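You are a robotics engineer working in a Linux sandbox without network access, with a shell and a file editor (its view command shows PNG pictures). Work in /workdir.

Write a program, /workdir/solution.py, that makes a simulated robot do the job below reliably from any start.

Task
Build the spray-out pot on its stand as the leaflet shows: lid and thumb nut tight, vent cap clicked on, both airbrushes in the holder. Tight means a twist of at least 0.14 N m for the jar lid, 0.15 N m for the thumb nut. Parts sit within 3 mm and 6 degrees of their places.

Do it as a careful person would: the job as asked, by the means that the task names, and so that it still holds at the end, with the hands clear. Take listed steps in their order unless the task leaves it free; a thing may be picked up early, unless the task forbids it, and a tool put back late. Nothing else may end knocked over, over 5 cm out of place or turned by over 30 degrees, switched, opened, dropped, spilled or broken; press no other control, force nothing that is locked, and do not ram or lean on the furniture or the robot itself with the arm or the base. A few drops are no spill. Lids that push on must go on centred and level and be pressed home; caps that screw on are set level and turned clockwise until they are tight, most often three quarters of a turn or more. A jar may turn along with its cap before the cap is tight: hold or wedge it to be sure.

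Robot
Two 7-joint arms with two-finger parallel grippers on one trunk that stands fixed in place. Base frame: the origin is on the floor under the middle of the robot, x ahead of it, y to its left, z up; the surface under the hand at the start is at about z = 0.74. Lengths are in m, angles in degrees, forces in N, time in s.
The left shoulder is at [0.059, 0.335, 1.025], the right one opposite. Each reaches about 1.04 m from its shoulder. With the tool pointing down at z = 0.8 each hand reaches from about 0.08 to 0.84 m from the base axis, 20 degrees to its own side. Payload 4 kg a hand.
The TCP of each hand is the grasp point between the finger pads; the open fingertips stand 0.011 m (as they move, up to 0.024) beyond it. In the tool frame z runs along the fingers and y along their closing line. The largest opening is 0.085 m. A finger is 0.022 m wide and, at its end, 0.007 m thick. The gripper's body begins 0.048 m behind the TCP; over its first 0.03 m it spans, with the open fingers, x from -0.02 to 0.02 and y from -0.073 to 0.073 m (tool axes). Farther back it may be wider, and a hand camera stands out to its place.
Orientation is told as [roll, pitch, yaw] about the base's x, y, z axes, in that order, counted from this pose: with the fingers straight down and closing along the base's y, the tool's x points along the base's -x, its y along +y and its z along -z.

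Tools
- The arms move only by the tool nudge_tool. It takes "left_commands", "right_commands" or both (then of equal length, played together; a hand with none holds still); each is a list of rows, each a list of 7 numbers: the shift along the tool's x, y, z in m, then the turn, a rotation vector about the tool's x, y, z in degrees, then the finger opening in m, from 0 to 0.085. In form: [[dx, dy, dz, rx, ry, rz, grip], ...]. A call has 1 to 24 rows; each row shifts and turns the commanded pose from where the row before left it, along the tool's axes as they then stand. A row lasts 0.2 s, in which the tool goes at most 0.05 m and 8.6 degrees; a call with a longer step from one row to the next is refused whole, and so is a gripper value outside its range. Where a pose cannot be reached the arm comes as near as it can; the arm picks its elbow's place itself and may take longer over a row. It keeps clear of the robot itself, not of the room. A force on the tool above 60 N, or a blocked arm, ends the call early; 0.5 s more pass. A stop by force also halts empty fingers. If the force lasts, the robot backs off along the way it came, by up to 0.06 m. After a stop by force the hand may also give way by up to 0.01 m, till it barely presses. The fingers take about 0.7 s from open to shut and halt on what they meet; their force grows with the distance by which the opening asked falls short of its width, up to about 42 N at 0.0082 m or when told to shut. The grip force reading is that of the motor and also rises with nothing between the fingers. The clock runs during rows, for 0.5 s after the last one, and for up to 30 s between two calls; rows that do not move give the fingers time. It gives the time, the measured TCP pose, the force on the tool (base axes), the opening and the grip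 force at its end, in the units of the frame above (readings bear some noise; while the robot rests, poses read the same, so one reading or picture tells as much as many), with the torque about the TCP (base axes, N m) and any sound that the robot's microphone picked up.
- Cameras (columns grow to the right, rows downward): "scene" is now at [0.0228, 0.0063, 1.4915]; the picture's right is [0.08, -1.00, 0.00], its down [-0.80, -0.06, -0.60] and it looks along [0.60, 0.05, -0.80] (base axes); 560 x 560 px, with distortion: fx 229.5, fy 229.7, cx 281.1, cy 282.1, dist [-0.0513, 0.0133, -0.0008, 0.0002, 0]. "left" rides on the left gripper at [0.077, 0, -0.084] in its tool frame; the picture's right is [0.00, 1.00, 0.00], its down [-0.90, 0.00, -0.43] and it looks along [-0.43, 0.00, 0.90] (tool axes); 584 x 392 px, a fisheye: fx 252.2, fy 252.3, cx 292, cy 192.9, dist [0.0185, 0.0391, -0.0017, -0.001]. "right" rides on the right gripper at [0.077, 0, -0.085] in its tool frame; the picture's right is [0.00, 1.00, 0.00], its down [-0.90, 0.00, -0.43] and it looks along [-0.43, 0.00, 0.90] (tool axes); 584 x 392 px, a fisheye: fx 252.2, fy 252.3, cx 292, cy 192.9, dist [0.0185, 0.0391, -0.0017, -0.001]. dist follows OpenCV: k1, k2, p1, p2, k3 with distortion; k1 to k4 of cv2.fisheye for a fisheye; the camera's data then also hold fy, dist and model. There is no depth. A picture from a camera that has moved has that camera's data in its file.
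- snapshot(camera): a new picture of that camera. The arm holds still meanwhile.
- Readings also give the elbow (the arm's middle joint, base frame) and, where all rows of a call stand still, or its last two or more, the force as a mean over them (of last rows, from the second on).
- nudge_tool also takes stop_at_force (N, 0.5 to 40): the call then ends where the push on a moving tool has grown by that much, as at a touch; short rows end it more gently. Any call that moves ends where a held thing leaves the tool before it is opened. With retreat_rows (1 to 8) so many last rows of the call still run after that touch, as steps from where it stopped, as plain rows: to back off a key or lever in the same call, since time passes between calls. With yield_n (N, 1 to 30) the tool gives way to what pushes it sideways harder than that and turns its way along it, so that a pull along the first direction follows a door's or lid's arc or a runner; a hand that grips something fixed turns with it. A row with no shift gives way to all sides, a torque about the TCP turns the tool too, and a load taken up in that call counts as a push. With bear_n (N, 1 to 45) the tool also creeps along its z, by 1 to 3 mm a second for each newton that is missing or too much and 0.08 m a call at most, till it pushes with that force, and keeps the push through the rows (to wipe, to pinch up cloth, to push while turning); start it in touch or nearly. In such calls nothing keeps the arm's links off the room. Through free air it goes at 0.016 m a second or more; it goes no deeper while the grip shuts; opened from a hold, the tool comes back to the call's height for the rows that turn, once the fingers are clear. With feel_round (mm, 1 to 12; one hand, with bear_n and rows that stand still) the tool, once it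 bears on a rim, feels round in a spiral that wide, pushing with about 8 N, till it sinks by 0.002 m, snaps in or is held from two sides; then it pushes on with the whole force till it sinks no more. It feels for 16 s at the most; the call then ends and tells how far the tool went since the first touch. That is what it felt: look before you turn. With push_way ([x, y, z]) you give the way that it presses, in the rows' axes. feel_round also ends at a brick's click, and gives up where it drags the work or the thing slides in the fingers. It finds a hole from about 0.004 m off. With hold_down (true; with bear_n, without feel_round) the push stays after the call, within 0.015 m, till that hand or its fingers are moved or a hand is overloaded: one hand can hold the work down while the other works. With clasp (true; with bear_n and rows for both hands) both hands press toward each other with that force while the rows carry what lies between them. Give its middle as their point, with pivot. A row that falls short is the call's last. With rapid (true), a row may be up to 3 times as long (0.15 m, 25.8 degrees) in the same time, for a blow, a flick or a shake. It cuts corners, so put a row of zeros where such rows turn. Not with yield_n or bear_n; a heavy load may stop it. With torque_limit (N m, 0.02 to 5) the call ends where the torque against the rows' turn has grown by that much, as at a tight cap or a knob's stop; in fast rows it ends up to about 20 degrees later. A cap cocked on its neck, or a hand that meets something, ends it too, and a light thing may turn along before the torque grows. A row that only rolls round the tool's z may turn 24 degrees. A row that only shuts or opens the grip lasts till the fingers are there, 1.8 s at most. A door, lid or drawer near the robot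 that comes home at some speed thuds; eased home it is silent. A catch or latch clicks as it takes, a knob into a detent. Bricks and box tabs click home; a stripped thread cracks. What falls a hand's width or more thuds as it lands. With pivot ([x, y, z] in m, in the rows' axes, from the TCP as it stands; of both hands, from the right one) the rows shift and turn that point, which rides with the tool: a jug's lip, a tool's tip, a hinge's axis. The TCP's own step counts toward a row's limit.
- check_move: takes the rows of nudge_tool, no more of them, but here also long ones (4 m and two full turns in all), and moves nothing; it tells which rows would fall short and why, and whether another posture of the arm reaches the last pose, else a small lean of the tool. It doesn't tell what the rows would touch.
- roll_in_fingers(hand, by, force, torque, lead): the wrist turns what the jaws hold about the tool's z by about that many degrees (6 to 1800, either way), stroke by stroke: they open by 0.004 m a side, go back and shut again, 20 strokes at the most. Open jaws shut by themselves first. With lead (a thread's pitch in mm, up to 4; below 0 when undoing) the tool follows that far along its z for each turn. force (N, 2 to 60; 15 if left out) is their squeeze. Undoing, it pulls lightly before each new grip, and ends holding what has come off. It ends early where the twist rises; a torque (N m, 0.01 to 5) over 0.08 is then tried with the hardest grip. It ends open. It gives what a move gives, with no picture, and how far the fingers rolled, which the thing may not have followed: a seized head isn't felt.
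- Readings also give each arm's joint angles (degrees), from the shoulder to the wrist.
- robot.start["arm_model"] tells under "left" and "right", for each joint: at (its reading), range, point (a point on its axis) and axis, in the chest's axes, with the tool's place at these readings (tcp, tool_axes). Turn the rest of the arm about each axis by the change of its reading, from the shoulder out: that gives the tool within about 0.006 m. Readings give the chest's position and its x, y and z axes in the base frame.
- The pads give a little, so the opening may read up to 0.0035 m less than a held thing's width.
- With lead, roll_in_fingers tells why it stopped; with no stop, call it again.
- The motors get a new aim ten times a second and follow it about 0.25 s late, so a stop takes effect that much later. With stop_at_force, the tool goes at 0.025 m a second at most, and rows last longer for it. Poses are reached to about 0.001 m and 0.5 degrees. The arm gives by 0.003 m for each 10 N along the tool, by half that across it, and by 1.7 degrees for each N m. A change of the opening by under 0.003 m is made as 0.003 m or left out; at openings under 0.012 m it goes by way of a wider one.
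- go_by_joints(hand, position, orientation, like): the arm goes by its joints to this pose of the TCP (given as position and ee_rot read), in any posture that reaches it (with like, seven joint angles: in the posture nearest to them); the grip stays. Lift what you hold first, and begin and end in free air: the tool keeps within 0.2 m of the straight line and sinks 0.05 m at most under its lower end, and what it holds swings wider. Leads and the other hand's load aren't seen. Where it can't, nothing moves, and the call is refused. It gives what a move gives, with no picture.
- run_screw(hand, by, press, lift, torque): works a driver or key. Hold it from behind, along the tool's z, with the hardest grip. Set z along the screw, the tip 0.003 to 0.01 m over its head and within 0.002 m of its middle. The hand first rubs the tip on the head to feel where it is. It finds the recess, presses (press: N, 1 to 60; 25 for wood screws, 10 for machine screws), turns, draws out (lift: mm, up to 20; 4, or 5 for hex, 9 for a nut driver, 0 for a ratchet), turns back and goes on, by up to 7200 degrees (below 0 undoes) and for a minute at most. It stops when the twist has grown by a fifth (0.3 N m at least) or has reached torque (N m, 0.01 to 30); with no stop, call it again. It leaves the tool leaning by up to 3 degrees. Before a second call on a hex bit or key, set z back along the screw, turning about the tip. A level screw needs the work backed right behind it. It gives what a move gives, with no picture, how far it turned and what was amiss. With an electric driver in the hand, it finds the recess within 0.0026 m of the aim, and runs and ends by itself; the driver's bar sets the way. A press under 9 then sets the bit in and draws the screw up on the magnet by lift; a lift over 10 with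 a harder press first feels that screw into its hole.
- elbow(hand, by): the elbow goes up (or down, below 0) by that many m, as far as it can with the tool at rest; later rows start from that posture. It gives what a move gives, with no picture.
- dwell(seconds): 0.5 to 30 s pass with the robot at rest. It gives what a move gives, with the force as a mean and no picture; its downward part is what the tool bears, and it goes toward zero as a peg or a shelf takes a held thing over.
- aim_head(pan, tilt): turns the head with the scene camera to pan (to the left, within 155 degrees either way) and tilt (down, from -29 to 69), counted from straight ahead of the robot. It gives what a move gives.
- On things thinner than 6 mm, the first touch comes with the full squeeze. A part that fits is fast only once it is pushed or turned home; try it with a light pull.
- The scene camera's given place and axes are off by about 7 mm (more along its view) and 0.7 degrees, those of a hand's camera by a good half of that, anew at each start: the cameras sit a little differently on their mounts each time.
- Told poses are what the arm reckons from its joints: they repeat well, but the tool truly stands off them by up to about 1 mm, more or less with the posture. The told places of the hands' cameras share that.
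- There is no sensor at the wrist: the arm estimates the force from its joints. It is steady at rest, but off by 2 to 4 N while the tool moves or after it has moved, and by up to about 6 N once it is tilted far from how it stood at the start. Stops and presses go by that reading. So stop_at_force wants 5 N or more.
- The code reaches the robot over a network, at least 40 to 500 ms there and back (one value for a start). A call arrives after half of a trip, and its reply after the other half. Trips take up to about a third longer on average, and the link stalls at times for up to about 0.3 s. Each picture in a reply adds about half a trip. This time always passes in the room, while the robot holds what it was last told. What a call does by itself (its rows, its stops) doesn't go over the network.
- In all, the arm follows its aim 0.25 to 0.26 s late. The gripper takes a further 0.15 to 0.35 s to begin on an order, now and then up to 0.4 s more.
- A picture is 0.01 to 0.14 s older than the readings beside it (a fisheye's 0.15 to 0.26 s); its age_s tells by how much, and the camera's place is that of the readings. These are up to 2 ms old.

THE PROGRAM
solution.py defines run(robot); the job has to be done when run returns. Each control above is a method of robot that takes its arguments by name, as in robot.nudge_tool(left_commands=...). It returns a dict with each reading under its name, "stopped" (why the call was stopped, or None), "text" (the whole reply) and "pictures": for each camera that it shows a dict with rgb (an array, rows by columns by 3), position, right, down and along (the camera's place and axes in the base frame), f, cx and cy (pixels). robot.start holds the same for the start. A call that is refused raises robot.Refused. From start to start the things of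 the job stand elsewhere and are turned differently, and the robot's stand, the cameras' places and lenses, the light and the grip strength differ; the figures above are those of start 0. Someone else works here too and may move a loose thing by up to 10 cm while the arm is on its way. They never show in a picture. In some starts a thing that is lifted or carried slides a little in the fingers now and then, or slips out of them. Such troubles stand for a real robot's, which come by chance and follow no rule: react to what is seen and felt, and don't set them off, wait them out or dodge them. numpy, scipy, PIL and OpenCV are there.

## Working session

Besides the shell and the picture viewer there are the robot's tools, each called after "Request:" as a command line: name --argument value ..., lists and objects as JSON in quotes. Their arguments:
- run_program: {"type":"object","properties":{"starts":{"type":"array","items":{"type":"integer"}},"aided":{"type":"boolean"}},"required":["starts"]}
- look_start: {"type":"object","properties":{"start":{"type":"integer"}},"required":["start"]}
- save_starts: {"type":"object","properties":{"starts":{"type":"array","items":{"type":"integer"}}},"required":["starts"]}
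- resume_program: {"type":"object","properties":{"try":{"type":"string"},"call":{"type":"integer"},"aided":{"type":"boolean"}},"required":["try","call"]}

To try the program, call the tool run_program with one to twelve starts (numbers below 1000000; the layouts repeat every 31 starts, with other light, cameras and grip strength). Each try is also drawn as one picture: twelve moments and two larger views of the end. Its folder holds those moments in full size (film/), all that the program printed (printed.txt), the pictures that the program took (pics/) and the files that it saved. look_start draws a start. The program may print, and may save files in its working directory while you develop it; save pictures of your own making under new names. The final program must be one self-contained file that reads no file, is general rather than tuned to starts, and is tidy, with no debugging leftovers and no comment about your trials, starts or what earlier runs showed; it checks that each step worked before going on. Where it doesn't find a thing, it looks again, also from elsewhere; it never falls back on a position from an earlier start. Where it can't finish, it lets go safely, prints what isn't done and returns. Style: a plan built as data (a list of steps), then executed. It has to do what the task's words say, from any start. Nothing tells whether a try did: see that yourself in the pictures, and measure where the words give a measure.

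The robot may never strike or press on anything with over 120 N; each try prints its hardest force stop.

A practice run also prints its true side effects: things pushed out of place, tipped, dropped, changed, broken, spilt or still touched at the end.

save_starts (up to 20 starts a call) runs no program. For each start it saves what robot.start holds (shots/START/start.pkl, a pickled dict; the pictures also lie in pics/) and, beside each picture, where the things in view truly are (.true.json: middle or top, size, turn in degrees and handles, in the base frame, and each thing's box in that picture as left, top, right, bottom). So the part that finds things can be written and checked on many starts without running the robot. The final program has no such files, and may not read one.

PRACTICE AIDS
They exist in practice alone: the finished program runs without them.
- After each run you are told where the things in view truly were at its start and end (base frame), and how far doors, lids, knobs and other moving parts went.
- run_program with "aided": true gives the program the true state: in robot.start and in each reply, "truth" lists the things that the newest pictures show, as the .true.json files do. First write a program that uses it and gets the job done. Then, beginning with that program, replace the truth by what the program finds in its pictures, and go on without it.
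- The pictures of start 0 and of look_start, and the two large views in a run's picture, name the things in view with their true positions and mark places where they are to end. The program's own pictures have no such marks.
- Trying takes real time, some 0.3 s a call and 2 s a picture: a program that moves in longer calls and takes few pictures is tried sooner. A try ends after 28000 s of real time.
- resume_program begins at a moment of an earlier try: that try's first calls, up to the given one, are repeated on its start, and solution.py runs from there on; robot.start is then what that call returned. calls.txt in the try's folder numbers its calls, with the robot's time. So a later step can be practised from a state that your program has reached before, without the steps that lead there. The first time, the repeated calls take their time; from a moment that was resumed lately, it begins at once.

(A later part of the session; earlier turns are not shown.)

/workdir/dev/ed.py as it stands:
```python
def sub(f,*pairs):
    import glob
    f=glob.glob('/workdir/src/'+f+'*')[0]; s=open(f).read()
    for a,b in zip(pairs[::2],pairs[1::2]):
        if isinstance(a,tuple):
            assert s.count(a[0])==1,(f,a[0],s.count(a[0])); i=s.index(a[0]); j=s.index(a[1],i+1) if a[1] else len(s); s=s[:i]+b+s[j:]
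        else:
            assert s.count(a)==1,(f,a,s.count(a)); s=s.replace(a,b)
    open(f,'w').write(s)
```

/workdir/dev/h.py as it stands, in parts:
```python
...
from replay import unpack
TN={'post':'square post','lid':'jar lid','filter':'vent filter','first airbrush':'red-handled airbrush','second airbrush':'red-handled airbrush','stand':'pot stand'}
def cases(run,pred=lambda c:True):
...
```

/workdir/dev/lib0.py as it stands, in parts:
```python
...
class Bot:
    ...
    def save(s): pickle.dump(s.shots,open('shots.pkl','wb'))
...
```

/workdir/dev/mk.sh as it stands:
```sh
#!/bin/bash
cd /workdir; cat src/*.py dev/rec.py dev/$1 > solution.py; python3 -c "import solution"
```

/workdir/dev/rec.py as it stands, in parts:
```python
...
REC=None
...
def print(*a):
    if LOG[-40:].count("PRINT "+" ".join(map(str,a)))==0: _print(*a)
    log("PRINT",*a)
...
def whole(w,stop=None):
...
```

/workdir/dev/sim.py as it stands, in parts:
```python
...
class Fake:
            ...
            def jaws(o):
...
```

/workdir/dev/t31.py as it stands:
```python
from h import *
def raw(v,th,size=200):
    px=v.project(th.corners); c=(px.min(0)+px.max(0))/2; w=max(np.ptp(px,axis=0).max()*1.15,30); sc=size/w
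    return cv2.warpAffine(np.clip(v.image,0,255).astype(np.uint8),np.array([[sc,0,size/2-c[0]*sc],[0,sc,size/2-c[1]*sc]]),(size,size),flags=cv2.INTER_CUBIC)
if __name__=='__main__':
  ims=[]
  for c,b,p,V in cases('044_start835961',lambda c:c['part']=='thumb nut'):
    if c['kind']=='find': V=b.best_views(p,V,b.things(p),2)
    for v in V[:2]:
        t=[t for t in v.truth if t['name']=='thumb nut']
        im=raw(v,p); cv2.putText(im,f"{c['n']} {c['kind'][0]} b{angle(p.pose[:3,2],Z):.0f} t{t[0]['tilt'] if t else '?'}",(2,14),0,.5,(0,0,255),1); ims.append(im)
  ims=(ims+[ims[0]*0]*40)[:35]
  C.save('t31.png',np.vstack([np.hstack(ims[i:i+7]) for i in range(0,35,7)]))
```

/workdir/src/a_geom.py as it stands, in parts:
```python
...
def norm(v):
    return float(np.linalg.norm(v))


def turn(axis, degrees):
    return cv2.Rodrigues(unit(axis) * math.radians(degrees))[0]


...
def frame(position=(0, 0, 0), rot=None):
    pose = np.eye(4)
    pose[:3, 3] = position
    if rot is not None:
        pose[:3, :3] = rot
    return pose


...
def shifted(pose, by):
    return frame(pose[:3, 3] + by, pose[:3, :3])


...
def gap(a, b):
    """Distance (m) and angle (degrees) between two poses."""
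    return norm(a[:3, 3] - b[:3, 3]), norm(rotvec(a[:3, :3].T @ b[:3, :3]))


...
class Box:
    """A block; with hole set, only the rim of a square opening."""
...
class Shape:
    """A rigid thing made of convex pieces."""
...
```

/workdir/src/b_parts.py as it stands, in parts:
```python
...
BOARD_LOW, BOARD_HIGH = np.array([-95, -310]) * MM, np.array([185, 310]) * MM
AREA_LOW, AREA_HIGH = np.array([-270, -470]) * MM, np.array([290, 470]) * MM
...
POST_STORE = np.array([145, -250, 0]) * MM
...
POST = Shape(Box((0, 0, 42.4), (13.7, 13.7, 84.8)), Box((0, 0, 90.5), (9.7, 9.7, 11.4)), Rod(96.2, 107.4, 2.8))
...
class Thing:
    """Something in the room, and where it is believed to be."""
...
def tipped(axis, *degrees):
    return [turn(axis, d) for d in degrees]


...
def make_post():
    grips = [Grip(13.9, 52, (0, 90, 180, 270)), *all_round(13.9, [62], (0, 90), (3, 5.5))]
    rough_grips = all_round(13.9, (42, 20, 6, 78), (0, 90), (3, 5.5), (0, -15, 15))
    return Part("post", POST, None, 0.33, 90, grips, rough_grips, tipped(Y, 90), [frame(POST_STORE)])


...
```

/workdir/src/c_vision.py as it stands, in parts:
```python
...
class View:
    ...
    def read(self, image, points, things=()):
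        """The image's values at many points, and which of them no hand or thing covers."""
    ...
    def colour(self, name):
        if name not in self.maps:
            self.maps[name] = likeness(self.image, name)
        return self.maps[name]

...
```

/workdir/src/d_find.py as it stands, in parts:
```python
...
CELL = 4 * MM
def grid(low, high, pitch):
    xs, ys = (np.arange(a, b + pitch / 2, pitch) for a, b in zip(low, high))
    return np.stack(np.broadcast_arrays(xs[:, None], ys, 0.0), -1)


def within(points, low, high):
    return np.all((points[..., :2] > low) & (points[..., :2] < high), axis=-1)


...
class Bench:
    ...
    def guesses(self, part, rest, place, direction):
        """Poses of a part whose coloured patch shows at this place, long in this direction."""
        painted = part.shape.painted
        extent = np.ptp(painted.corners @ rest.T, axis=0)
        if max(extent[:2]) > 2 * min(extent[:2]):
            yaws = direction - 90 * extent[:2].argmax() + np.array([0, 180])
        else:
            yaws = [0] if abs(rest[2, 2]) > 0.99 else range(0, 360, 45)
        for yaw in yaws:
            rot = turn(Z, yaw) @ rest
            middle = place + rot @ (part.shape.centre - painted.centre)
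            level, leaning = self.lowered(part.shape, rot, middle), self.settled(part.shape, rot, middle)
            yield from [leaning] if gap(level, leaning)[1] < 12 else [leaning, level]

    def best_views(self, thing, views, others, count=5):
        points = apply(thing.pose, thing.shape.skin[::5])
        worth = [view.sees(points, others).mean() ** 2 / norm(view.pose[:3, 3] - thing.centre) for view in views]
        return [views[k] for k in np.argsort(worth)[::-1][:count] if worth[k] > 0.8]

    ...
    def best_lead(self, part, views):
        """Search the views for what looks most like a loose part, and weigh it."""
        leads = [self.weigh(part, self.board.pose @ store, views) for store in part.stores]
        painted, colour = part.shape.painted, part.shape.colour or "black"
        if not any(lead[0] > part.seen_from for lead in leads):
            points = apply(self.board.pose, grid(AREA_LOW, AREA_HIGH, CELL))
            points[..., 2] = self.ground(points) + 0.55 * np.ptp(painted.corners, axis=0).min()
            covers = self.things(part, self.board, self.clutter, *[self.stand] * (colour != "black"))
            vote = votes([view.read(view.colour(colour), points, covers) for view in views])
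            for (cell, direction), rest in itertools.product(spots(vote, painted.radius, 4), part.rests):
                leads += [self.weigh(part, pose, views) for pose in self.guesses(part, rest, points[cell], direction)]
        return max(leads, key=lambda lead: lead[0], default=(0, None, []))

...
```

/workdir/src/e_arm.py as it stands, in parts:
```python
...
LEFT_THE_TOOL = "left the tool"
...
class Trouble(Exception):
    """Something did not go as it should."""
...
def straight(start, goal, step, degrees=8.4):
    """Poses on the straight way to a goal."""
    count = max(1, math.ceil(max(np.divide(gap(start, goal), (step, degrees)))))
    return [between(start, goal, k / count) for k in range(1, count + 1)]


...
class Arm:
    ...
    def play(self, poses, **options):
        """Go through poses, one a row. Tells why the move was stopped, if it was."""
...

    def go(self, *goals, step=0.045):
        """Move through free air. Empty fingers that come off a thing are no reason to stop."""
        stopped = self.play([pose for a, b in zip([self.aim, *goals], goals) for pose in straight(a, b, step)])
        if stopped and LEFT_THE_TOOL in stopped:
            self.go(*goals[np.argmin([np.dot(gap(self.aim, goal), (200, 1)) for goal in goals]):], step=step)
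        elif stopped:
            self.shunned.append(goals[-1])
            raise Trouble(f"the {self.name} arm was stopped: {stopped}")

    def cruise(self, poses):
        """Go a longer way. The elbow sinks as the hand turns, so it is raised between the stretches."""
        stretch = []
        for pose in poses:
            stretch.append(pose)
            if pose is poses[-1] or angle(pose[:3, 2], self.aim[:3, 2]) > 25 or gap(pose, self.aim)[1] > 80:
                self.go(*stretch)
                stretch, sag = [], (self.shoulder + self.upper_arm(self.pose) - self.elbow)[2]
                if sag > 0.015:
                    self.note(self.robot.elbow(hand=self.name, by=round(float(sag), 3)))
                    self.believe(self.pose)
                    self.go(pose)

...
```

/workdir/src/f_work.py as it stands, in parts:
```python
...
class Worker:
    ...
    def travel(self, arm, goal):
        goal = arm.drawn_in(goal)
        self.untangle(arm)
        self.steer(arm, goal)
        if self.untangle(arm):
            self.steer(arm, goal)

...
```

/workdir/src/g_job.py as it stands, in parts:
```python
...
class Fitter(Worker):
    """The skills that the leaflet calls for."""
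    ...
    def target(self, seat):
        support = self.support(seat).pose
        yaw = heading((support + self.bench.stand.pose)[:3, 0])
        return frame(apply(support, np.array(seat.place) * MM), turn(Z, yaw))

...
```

```bash
cd /workdir && sed -n '/^def likeness/,/^def sample/p' src/c_vision.py | head -24; sed -n '/^def spots/,/^$/p;/^def votes/,/^$/p' src/d_find.py; grep -n "^WIDE\|^COARSE\|^FINE" src/*.py; cd dev; cat > t39.py <<'E'
from h import *
from t31 import raw
ims=[]
def post_cases():
  for run in ('046_start513885','046_start39900','046_start67408'):
    k=0
    for c,b,p,V in cases(run,lambda c:c['part']=='post' and c['kind']=='find' and c['n']>60):
        T=[t for v in V for t in v.truth if t['name']=='square post']
        if T and k<7: k+=1; yield run,c,b,p,V,T[-1]
if __name__=='__main__':
  for run,c,b,p,V,T in post_cases():
    s,cp,vs=b.best_lead(p,V)
    print(run[9:],c['n'],len(V),round(s,2),cp and round(norm(cp.centre-T['centre'])*1000),end=' | ')
    th=Thing('x',Shape(Box((0,0,0),(110,110,10))),frame(T['centre']))
    for v in b.best_views(th,V,[],1):
        a=raw(v,th,130); im=v.image; v.image=np.repeat(v.colour('black')[...,None],3,2)*255; ims.append(np.vstack([a,raw(v,th,130)]))
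  C.save('t39.png',np.hstack(ims[::2][:8]))
E
python3 t39.py
```

```text
def likeness(image, colour):
    """How much each pixel of a balanced picture looks like a colour of the kit, from 0 to 1."""
    r, g, b = np.moveaxis(image + 4, -1, 0)
    light = (r + g + b) / 3
    grey = ramp(np.abs(r - b) / light, 0.34, 0.16)
    tests = {
        "red": lambda: ramp((r - g) / r, 0.2, 0.45) * ramp((g - b) / r, 0.25, 0.13),
        "blue": lambda: ramp((b - r) / b, 0.12, 0.42) * ramp((b - g) / b, 0.05, 0.2) * ramp(b, 25, 50),
        "brass": lambda: ramp((g - b) / g, 0.28, 0.5) * ramp((r - g) / r, 0.5, 0.38),
        "white": lambda: 0.4 * ramp(light, 75, 115) * grey + 0.6 * ramp(b, 135, 185) * ramp(g, 160, 195),
        "paper": lambda: ramp(g, 140, 175) * ramp(np.abs(r - b) / light, 0.34, 0.25),
        "black": lambda: ramp(light, 118, 88) * grey,
        "slate": lambda: grey,
        "wood": lambda: ramp((r - b) / light, 0.14, 0.32) * ramp((r - g) / r, 0.4, 0.28),
        "glass": lambda: ramp((g - 0.56 * r - 0.44 * b) / light, 0.01, 0.09) * ramp((r - b) / light, 0.55, 0.4)
        * ramp((b - r) / light, 0.35, 0.2),
    }
    return tests[colour]().astype(np.float32)


def sample(image, pixels, mode=cv2.INTER_LINEAR):
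def votes(readings):
    """Mean of what several views read at the same points; it fades where few of them see a point."""
    return sum(values * seen for values, seen in readings) / (sum(seen for _, seen in readings) + 0.4)

def spots(vote, radius, count):
    """The cells in which a patch of about this radius stands out most, each with its long direction."""
    size = radius / CELL
    response = cv2.GaussianBlur(vote, (0, 0), 0.5 * size) - 0.8 * cv2.GaussianBlur(vote, (0, 0), 1.2 * size)
    cells = np.moveaxis(np.indices(vote.shape), 0, -1)
    least = max(0.2 * response.max(), 0.015)
    for _ in range(count):
        peak = np.unravel_index(response.argmax(), vote.shape)
        if response[peak] < least:
            return
        near = np.linalg.norm(cells - peak, axis=2) < 1.1 * size
        spread = np.cov(cells[near].T, aweights=vote[near] ** 2 + 1e-9)
        response[near] = 0
        yield peak, heading(np.linalg.eigh(spread)[1][:, 1])

src/c_vision.py:6:WIDE = [(18, True)] * 3
src/c_vision.py:7:COARSE = [(9, True)] * 3 + [(5, True)] * 2
src/c_vision.py:8:FINE = [(4, False)] * 2 + [(3, False)] * 2 + [(2, False)] * 2
513885 369 4 0.15 39 | 513885 400 4 0.21 132 | 513885 427 4 0.13 85 | 513885 455 4 0.17 139 | 513885 482 4 0.24 153 | 513885 510 4 0.2 158 | 513885 536 4 0.17 153 | 39900 368 4 0.4 167 | 39900 391 4 0.36 170 | 39900 421 4 0.25 227 | 39900 446 4 0.32 217 | 39900 485 10 0.28 178 | 39900 505 4 0.33 172 | 39900 542 10 0.22 177 | 67408 631 4 0.19 129 | 67408 666 4 0.12 48 | 
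```

View /workdir/pics/t39.png

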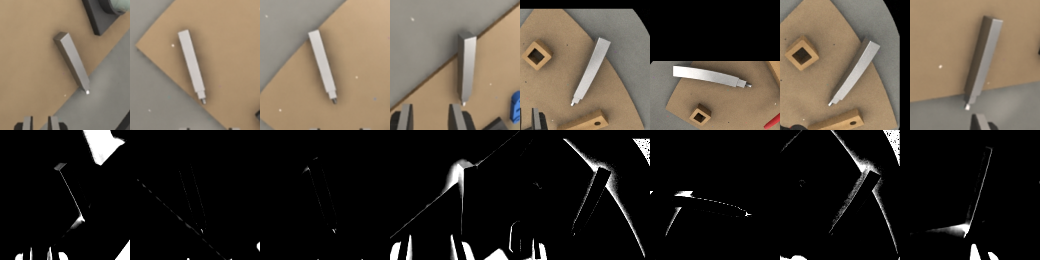

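```bash
cd /workdir && python3 - <<'E'
exec(open('/workdir/dev/ed.py').read())
if 'or "slate"' not in open('/workdir/src/d_find.py').read():
  sub('d','part.shape.colour or "black"','part.shape.colour or "slate"',
  '*[self.stand] * (colour != "black"))','*[self.stand] * (colour not in ("black", "slate")))',
  '''            for (cell, direction), rest in itertools''','''            if colour == "slate":
                vote *= within(grid(AREA_LOW, AREA_HIGH, CELL), BOARD_LOW + 0.008, BOARD_HIGH - 0.008)
            for (cell, direction), rest in itertools''')
E
cd dev; python3 t39.py
```

```text
513885 369 4 0.46 11 | 513885 400 4 0.46 11 | 513885 427 4 0.64 1 | 513885 455 4 0.62 0 | 513885 482 4 0.64 1 | 513885 510 4 0.39 11 | 513885 536 4 0.46 11 | 39900 368 4 0.6 1 | 39900 391 4 0.5 1 | 39900 421 4 0.48 4 | 39900 446 4 0.65 1 | 39900 485 10 0.56 1 | 39900 505 4 0.48 9 | 39900 542 10 0.56 1 | 67408 631 4 0.48 11 | 67408 666 4 0.64 0 | 
```

```bash
cd /workdir && grep -n "^LEFT_THE_TOOL" src/*.py; grep -h -B1 "fell short" runs/044_start67408/log.txt | cut -c100-330; python3 - <<'E'
exec(open('/workdir/dev/ed.py').read())
if 'slides' not in open('/workdir/src/d_find.py').read():
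  sub('d','''        for yaw in yaws:
            rot = turn(Z, yaw) @ rest
            middle = place + rot @ (part.shape.centre - painted.centre)
''','''        slides = (0, -0.011, 0.011) if part.shape is POST else (0,)
        for yaw, slide in itertools.product(yaws, slides):
            rot = turn(Z, yaw) @ rest
            middle = place + rot @ (part.shape.centre - painted.centre + slide * Z)
''')
  sub('b','rough_grips, tipped(Y, 90), [frame(POST_STORE)])','rough_grips, tipped(Y, 0, 90), [frame(POST_STORE)])')
  sub('e',('    def go(self','    def cruise'),'''    def go(self, *goals, step=0.045):
        """Move through free air. Empty fingers that come off a thing are no reason to stop.
        An arm that would meet the robot's body goes back the way it came."""
        def through(poses):
            return self.play([pose for a, b in zip([self.aim, *poses], poses) for pose in straight(a, b, step)])

        start, stopped = self.aim, through(goals)
        if not stopped:
            return
        nearest = np.argmin([np.dot(gap(self.aim, goal), (200, 1)) for goal in goals])
        if LEFT_THE_TOOL in stopped:
            self.go(*goals[nearest:], step=step)
            return
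        if "the robot's body" in self.text:
            through([*reversed(goals[:nearest]), start])
        self.shunned.append(goals[-1])
        raise Trouble(f"the {self.name} arm was stopped: {stopped}")

''')
E
cd dev; python3 t39.py; cat > x16.py <<'E'
@experiment
def run(w):
    """practice only: let parts fall once on their way to the seat"""
    todo={'filter','vent cap','post','holder bar','thumb nut','lid'}; old=Fitter.insert; rng=np.random.default_rng(int(REC.start['pictures']['left']['rgb'].astype(int).sum()))
    def insert(w,arm,seat,yaw):
        p=arm.load
        if p.name in todo:
            todo.remove(p.name); d=(w.target(seat)-p.pose)[:3,3]*rng.uniform(.25,.75); d[2]=rng.uniform(.01,.05)
            w.travel(arm,shifted(arm.aim,d)); arm.load=None; p.doubtful=True; arm.jaws(arm.opening+.012)
            raise Trouble('LET FALL')
        old(w,arm,seat,yaw)
    Fitter.insert=insert
    whole(w,11)
E
cd ..; bash dev/mk.sh x16.py
```

```text
src/e_arm.py:7:LEFT_THE_TOOL = "left the tool"
0.31, 0.27] op 0.0384 0.0 right hand out of reach, approached as far as the arm can: row 1 (row 1: the arm would meet the robot's body; short by 0.022 m and 5.0 degrees)

513885 369 4 0.6 0 | 513885 400 4 0.65 0 | 513885 427 4 0.64 1 | 513885 455 4 0.62 0 | 513885 482 4 0.64 1 | 513885 510 4 0.6 0 | 513885 536 4 0.62 1 | 39900 368 4 0.6 1 | 39900 391 4 0.5 1 | 39900 421 4 0.59 1 | 39900 446 4 0.65 1 | 39900 485 10 0.56 1 | 39900 505 4 0.6 1 | 39900 542 10 0.56 1 | 67408 631 4 0.62 1 | 67408 666 4 0.64 0 | 
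```

Request:
run_program --starts '[513885,39900,190707]' --aided true

```text
start 513885: the program ran to its end; ended at 894 s after 521 calls; force stops 0; side effects: none; picture: runs/047_start513885/film.png
truly, at the start (base frame, m): jar middle [0.774, 0.27, 0.78], turned -34.0 degrees; splash guard middle [0.645, 0.294, 0.765], turned -19.0 degrees; vent filter middle [0.519, 0.1, 0.754], turned 51.0 degrees; square post middle [0.758, -0.25, 0.8], turned -90.0 degrees; holder bar middle [0.696, 0.099, 0.754], turned -105.0 degrees; red-handled airbrush middle [0.616, -0.175, 0.78], turned -90.0 degrees; red-handled airbrush middle [0.616, -0.245, 0.78], turned -90.0 degrees; jar lid middle [0.559, 0.188, 0.763], turned -167.0 degrees; vent cap middle [0.792, -0.001, 0.756], turned 17.0 degrees; thumb nut middle [0.775, 0.102, 0.753], turned 73.0 degrees; pot stand middle [0.613, 0.0, 0.765], turned -90.0 degrees; pot board middle [0.658, 0.0, 0.751], turned -90.0 degrees; ink middle [0.538, -0.495, 0.777], turned -90.0 degrees; fixative middle [0.608, -0.53, 0.777], turned -90.0 degrees; thinner middle [0.543, -0.565, 0.777], turned -90.0 degrees
truly, at the end (base frame, m): jar middle [0.614, 0.062, 0.792], turned -158.0 degrees; square post middle [0.614, -0.058, 0.812], turned -90.0 degrees; holder bar middle [0.614, -0.058, 0.851], turned -89.0 degrees; red-handled airbrush middle [0.616, -0.174, 0.78], turned -93.0 degrees; red-handled airbrush middle [0.616, -0.244, 0.78], turned -92.0 degrees; jar lid middle [0.612, 0.062, 0.833], turned -90.0 degrees; vent cap middle [0.614, 0.062, 0.853], turned 31.0 degrees; thumb nut middle [0.614, -0.058, 0.868], turned 20.0 degrees; ink middle [0.538, -0.495, 0.777], turned -90.0 degrees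; thinner middle [0.543, -0.565, 0.777], turned -90.0 degrees; pad box middle [0.573, 0.505, 0.754], turned -2.0 degrees; fixative middle [0.608, -0.53, 0.777], turned -90.0 degrees; polish tin middle [0.563, 0.585, 0.753], turned -90.0 degrees; lacquer bottle middle [0.598, 0.665, 0.777], turned -90.0 degrees; folded white t-shirt middle [0.403, -0.71, 0.771], turned -89.0 degrees; folded white t-shirt middle [0.413, -0.706, 0.75], turned -91.0 degrees
truly, parts that move: brown carton right wall turns from 90 (shut) to 0 (open) degrees: 2 at the start, 2 to 2 on the way, 2 at the end; brown carton right top flap turns from 90 (shut) to 0 (open) degrees: -0 at the start, -0 to -0 on the way, -0 at the end
hang the splash guard into the jar: the splash guard is no longer where it was
set the lid on the jar: LET FALL
set the filter into the lid: the left hand has no clear way
click the vent cap on: LET FALL
set the post into its socket: LET FALL
set the holder bar on the post: the left hand has no clear way
set the thumb nut on the stud: LET FALL
done

start 39900: the program ran to its end; ended at 887 s after 525 calls; force stops 0; side effects: none; picture: runs/047_start39900/film.png
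truly, at the start (base frame, m): jar middle [0.728, 0.356, 0.78], turned -111.0 degrees; splash guard middle [0.554, 0.326, 0.765], turned 165.0 degrees; vent filter middle [0.529, 0.041, 0.754], turned 85.0 degrees; square post middle [0.758, -0.2, 0.8], turned -90.0 degrees; holder bar middle [0.728, 0.08, 0.754], turned -90.0 degrees; red-handled airbrush middle [0.616, -0.125, 0.78], turned -90.0 degrees; red-handled airbrush middle [0.485, -0.126, 0.749], turned -22.0 degrees; jar lid middle [0.531, 0.221, 0.763], turned -116.0 degrees; vent cap middle [0.696, 0.187, 0.756], turned -111.0 degrees; thumb nut middle [0.768, 0.003, 0.753], turned 9.0 degrees; pot stand middle [0.613, 0.05, 0.765], turned -90.0 degrees; pot board middle [0.658, 0.05, 0.751], turned -90.0 degrees; pad box middle [0.573, 0.555, 0.754], turned -2.0 degrees; ink middle [0.538, -0.445, 0.777], turned -90.0 degrees; polish tin middle [0.563, 0.635, 0.753], turned -90.0 degrees; fixative middle [0.608, -0.48, 0.777], turned -90.0 degrees
truly, at the end (base frame, m): jar middle [0.614, 0.111, 0.792], turned 126.0 degrees; square post middle [0.614, -0.008, 0.812], turned -90.0 degrees; holder bar middle [0.614, -0.009, 0.851], turned -89.0 degrees; red-handled airbrush middle [0.616, -0.124, 0.78], turned -93.0 degrees; red-handled airbrush middle [0.485, -0.126, 0.749], turned -22.0 degrees; jar lid middle [0.612, 0.111, 0.833], turned -89.0 degrees; vent cap middle [0.614, 0.111, 0.853], turned -113.0 degrees; thumb nut middle [0.614, -0.008, 0.868], turned 14.0 degrees; thinner middle [0.543, -0.515, 0.777], turned -90.0 degrees; ink middle [0.538, -0.445, 0.777], turned -90.0 degrees; fixative middle [0.608, -0.48, 0.777], turned -90.0 degrees; pad box middle [0.573, 0.555, 0.754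], turned -2.0 degrees; folded white t-shirt middle [0.403, -0.66, 0.771], turned -89.0 degrees; folded white t-shirt middle [0.413, -0.656, 0.75], turned -91.0 degrees; polish tin middle [0.563, 0.635, 0.753], turned -90.0 degrees; caddy middle [0.593, -0.665, 0.757], turned -90.0 degrees
truly, parts that move: brown carton right wall turns from 90 (shut) to 0 (open) degrees: 2 at the start, 2 to 2 on the way, 2 at the end; brown carton right top flap turns from 90 (shut) to 0 (open) degrees: -0 at the start, -0 to -0 on the way, -0 at the end
set the lid on the jar: LET FALL
set the filter into the lid: the left hand has no clear way
click the vent cap on: LET FALL
set the post into its socket: LET FALL
set the holder bar on the post: LET FALL
set the thumb nut on the stud: LET FALL
done

start 190707: the program ran to its end; ended at 858 s after 499 calls; force stops 0; side effects: none; picture: runs/047_start190707/film.png
truly, at the start (base frame, m): jar middle [0.732, 0.286, 0.78], turned -162.0 degrees; splash guard middle [0.514, 0.205, 0.765], turned 106.0 degrees; vent filter middle [0.482, 0.043, 0.754], turned 44.0 degrees; square post middle [0.708, -0.2, 0.8], turned -90.0 degrees; holder bar middle [0.726, 0.18, 0.754], turned 108.0 degrees; red-handled airbrush middle [0.592, -0.279, 0.751], turned -90.0 degrees; red-handled airbrush middle [0.566, -0.194, 0.78], turned -90.0 degrees; jar lid middle [0.522, 0.295, 0.763], turned 171.0 degrees; vent cap middle [0.617, 0.227, 0.756], turned -144.0 degrees; thumb nut middle [0.697, -0.001, 0.753], turned 110.0 degrees; pad box middle [0.523, 0.555, 0.754], turned -2.0 degrees; pot stand middle [0.563, 0.05, 0.765], turned -90.0 degrees; pot board middle [0.608, 0.05, 0.751], turned -90.0 degrees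; polish tin middle [0.513, 0.635, 0.753], turned -90.0 degrees; ink middle [0.488, -0.445, 0.777], turned -90.0 degrees
truly, at the end (base frame, m): jar middle [0.564, 0.112, 0.792], turned 80.0 degrees; square post middle [0.563, -0.008, 0.812], turned -90.0 degrees; holder bar middle [0.563, -0.008, 0.851], turned 89.0 degrees; red-handled airbrush middle [0.594, -0.281, 0.751], turned -130.0 degrees; red-handled airbrush middle [0.566, -0.194, 0.78], turned -93.0 degrees; jar lid middle [0.561, 0.112, 0.833], turned -90.0 degrees; vent cap middle [0.564, 0.112, 0.853], turned -159.0 degrees; thumb nut middle [0.563, -0.008, 0.868], turned -68.0 degrees; thinner middle [0.493, -0.515, 0.777], turned -90.0 degrees; ink middle [0.488, -0.445, 0.777], turned -90.0 degrees; fixative middle [0.558, -0.48, 0.777], turned -90.0 degrees; pad box middle [0.523, 0.555, 0.754], turned -2.0 degrees; polish tin middle [0.513, 0.635, 0.753], turned -90.0 degrees; folded white t-shirt middle [0.353, -0.66, 0.771], turned -89.0 degrees; folded white t-shirt middle [0.363, -0.656, 0.75], turned -91.0 degrees; caddy middle [0.543, -0.665, 0.757], turned -90.0 degrees
set the lid on the jar: the lid is no longer where it was
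set the lid on the jar: the left hand has no clear way
set the filter into the lid: the left hand has no clear way
click the vent cap on: LET FALL
set the post into its socket: LET FALL
set the holder bar on the post: LET FALL
set the thumb nut on the stud: the right hand has no clear way
done
```

```bash
cd /workdir && cat src/*.py > solution.py && python3 -c "import solution; print('ok')" && awk 'length>120' solution.py | wc -l && wc -l solution.py && grep -n "open(\|imwrite\|\.save(\|truth\|pickle\|print(" solution.py; cp solution.py dev/solution_048.py; python3 -m pyflakes solution.py 2>&1 | head
```

```text
ok
0
2035 solution.py
1983:                print(f"{step.words}: {trouble}")
2035:    print("Not done: " + "; ".join(step.words for step in left_over) if left_over else "The pot is built.")
python3.13: No module named pyflakes
```

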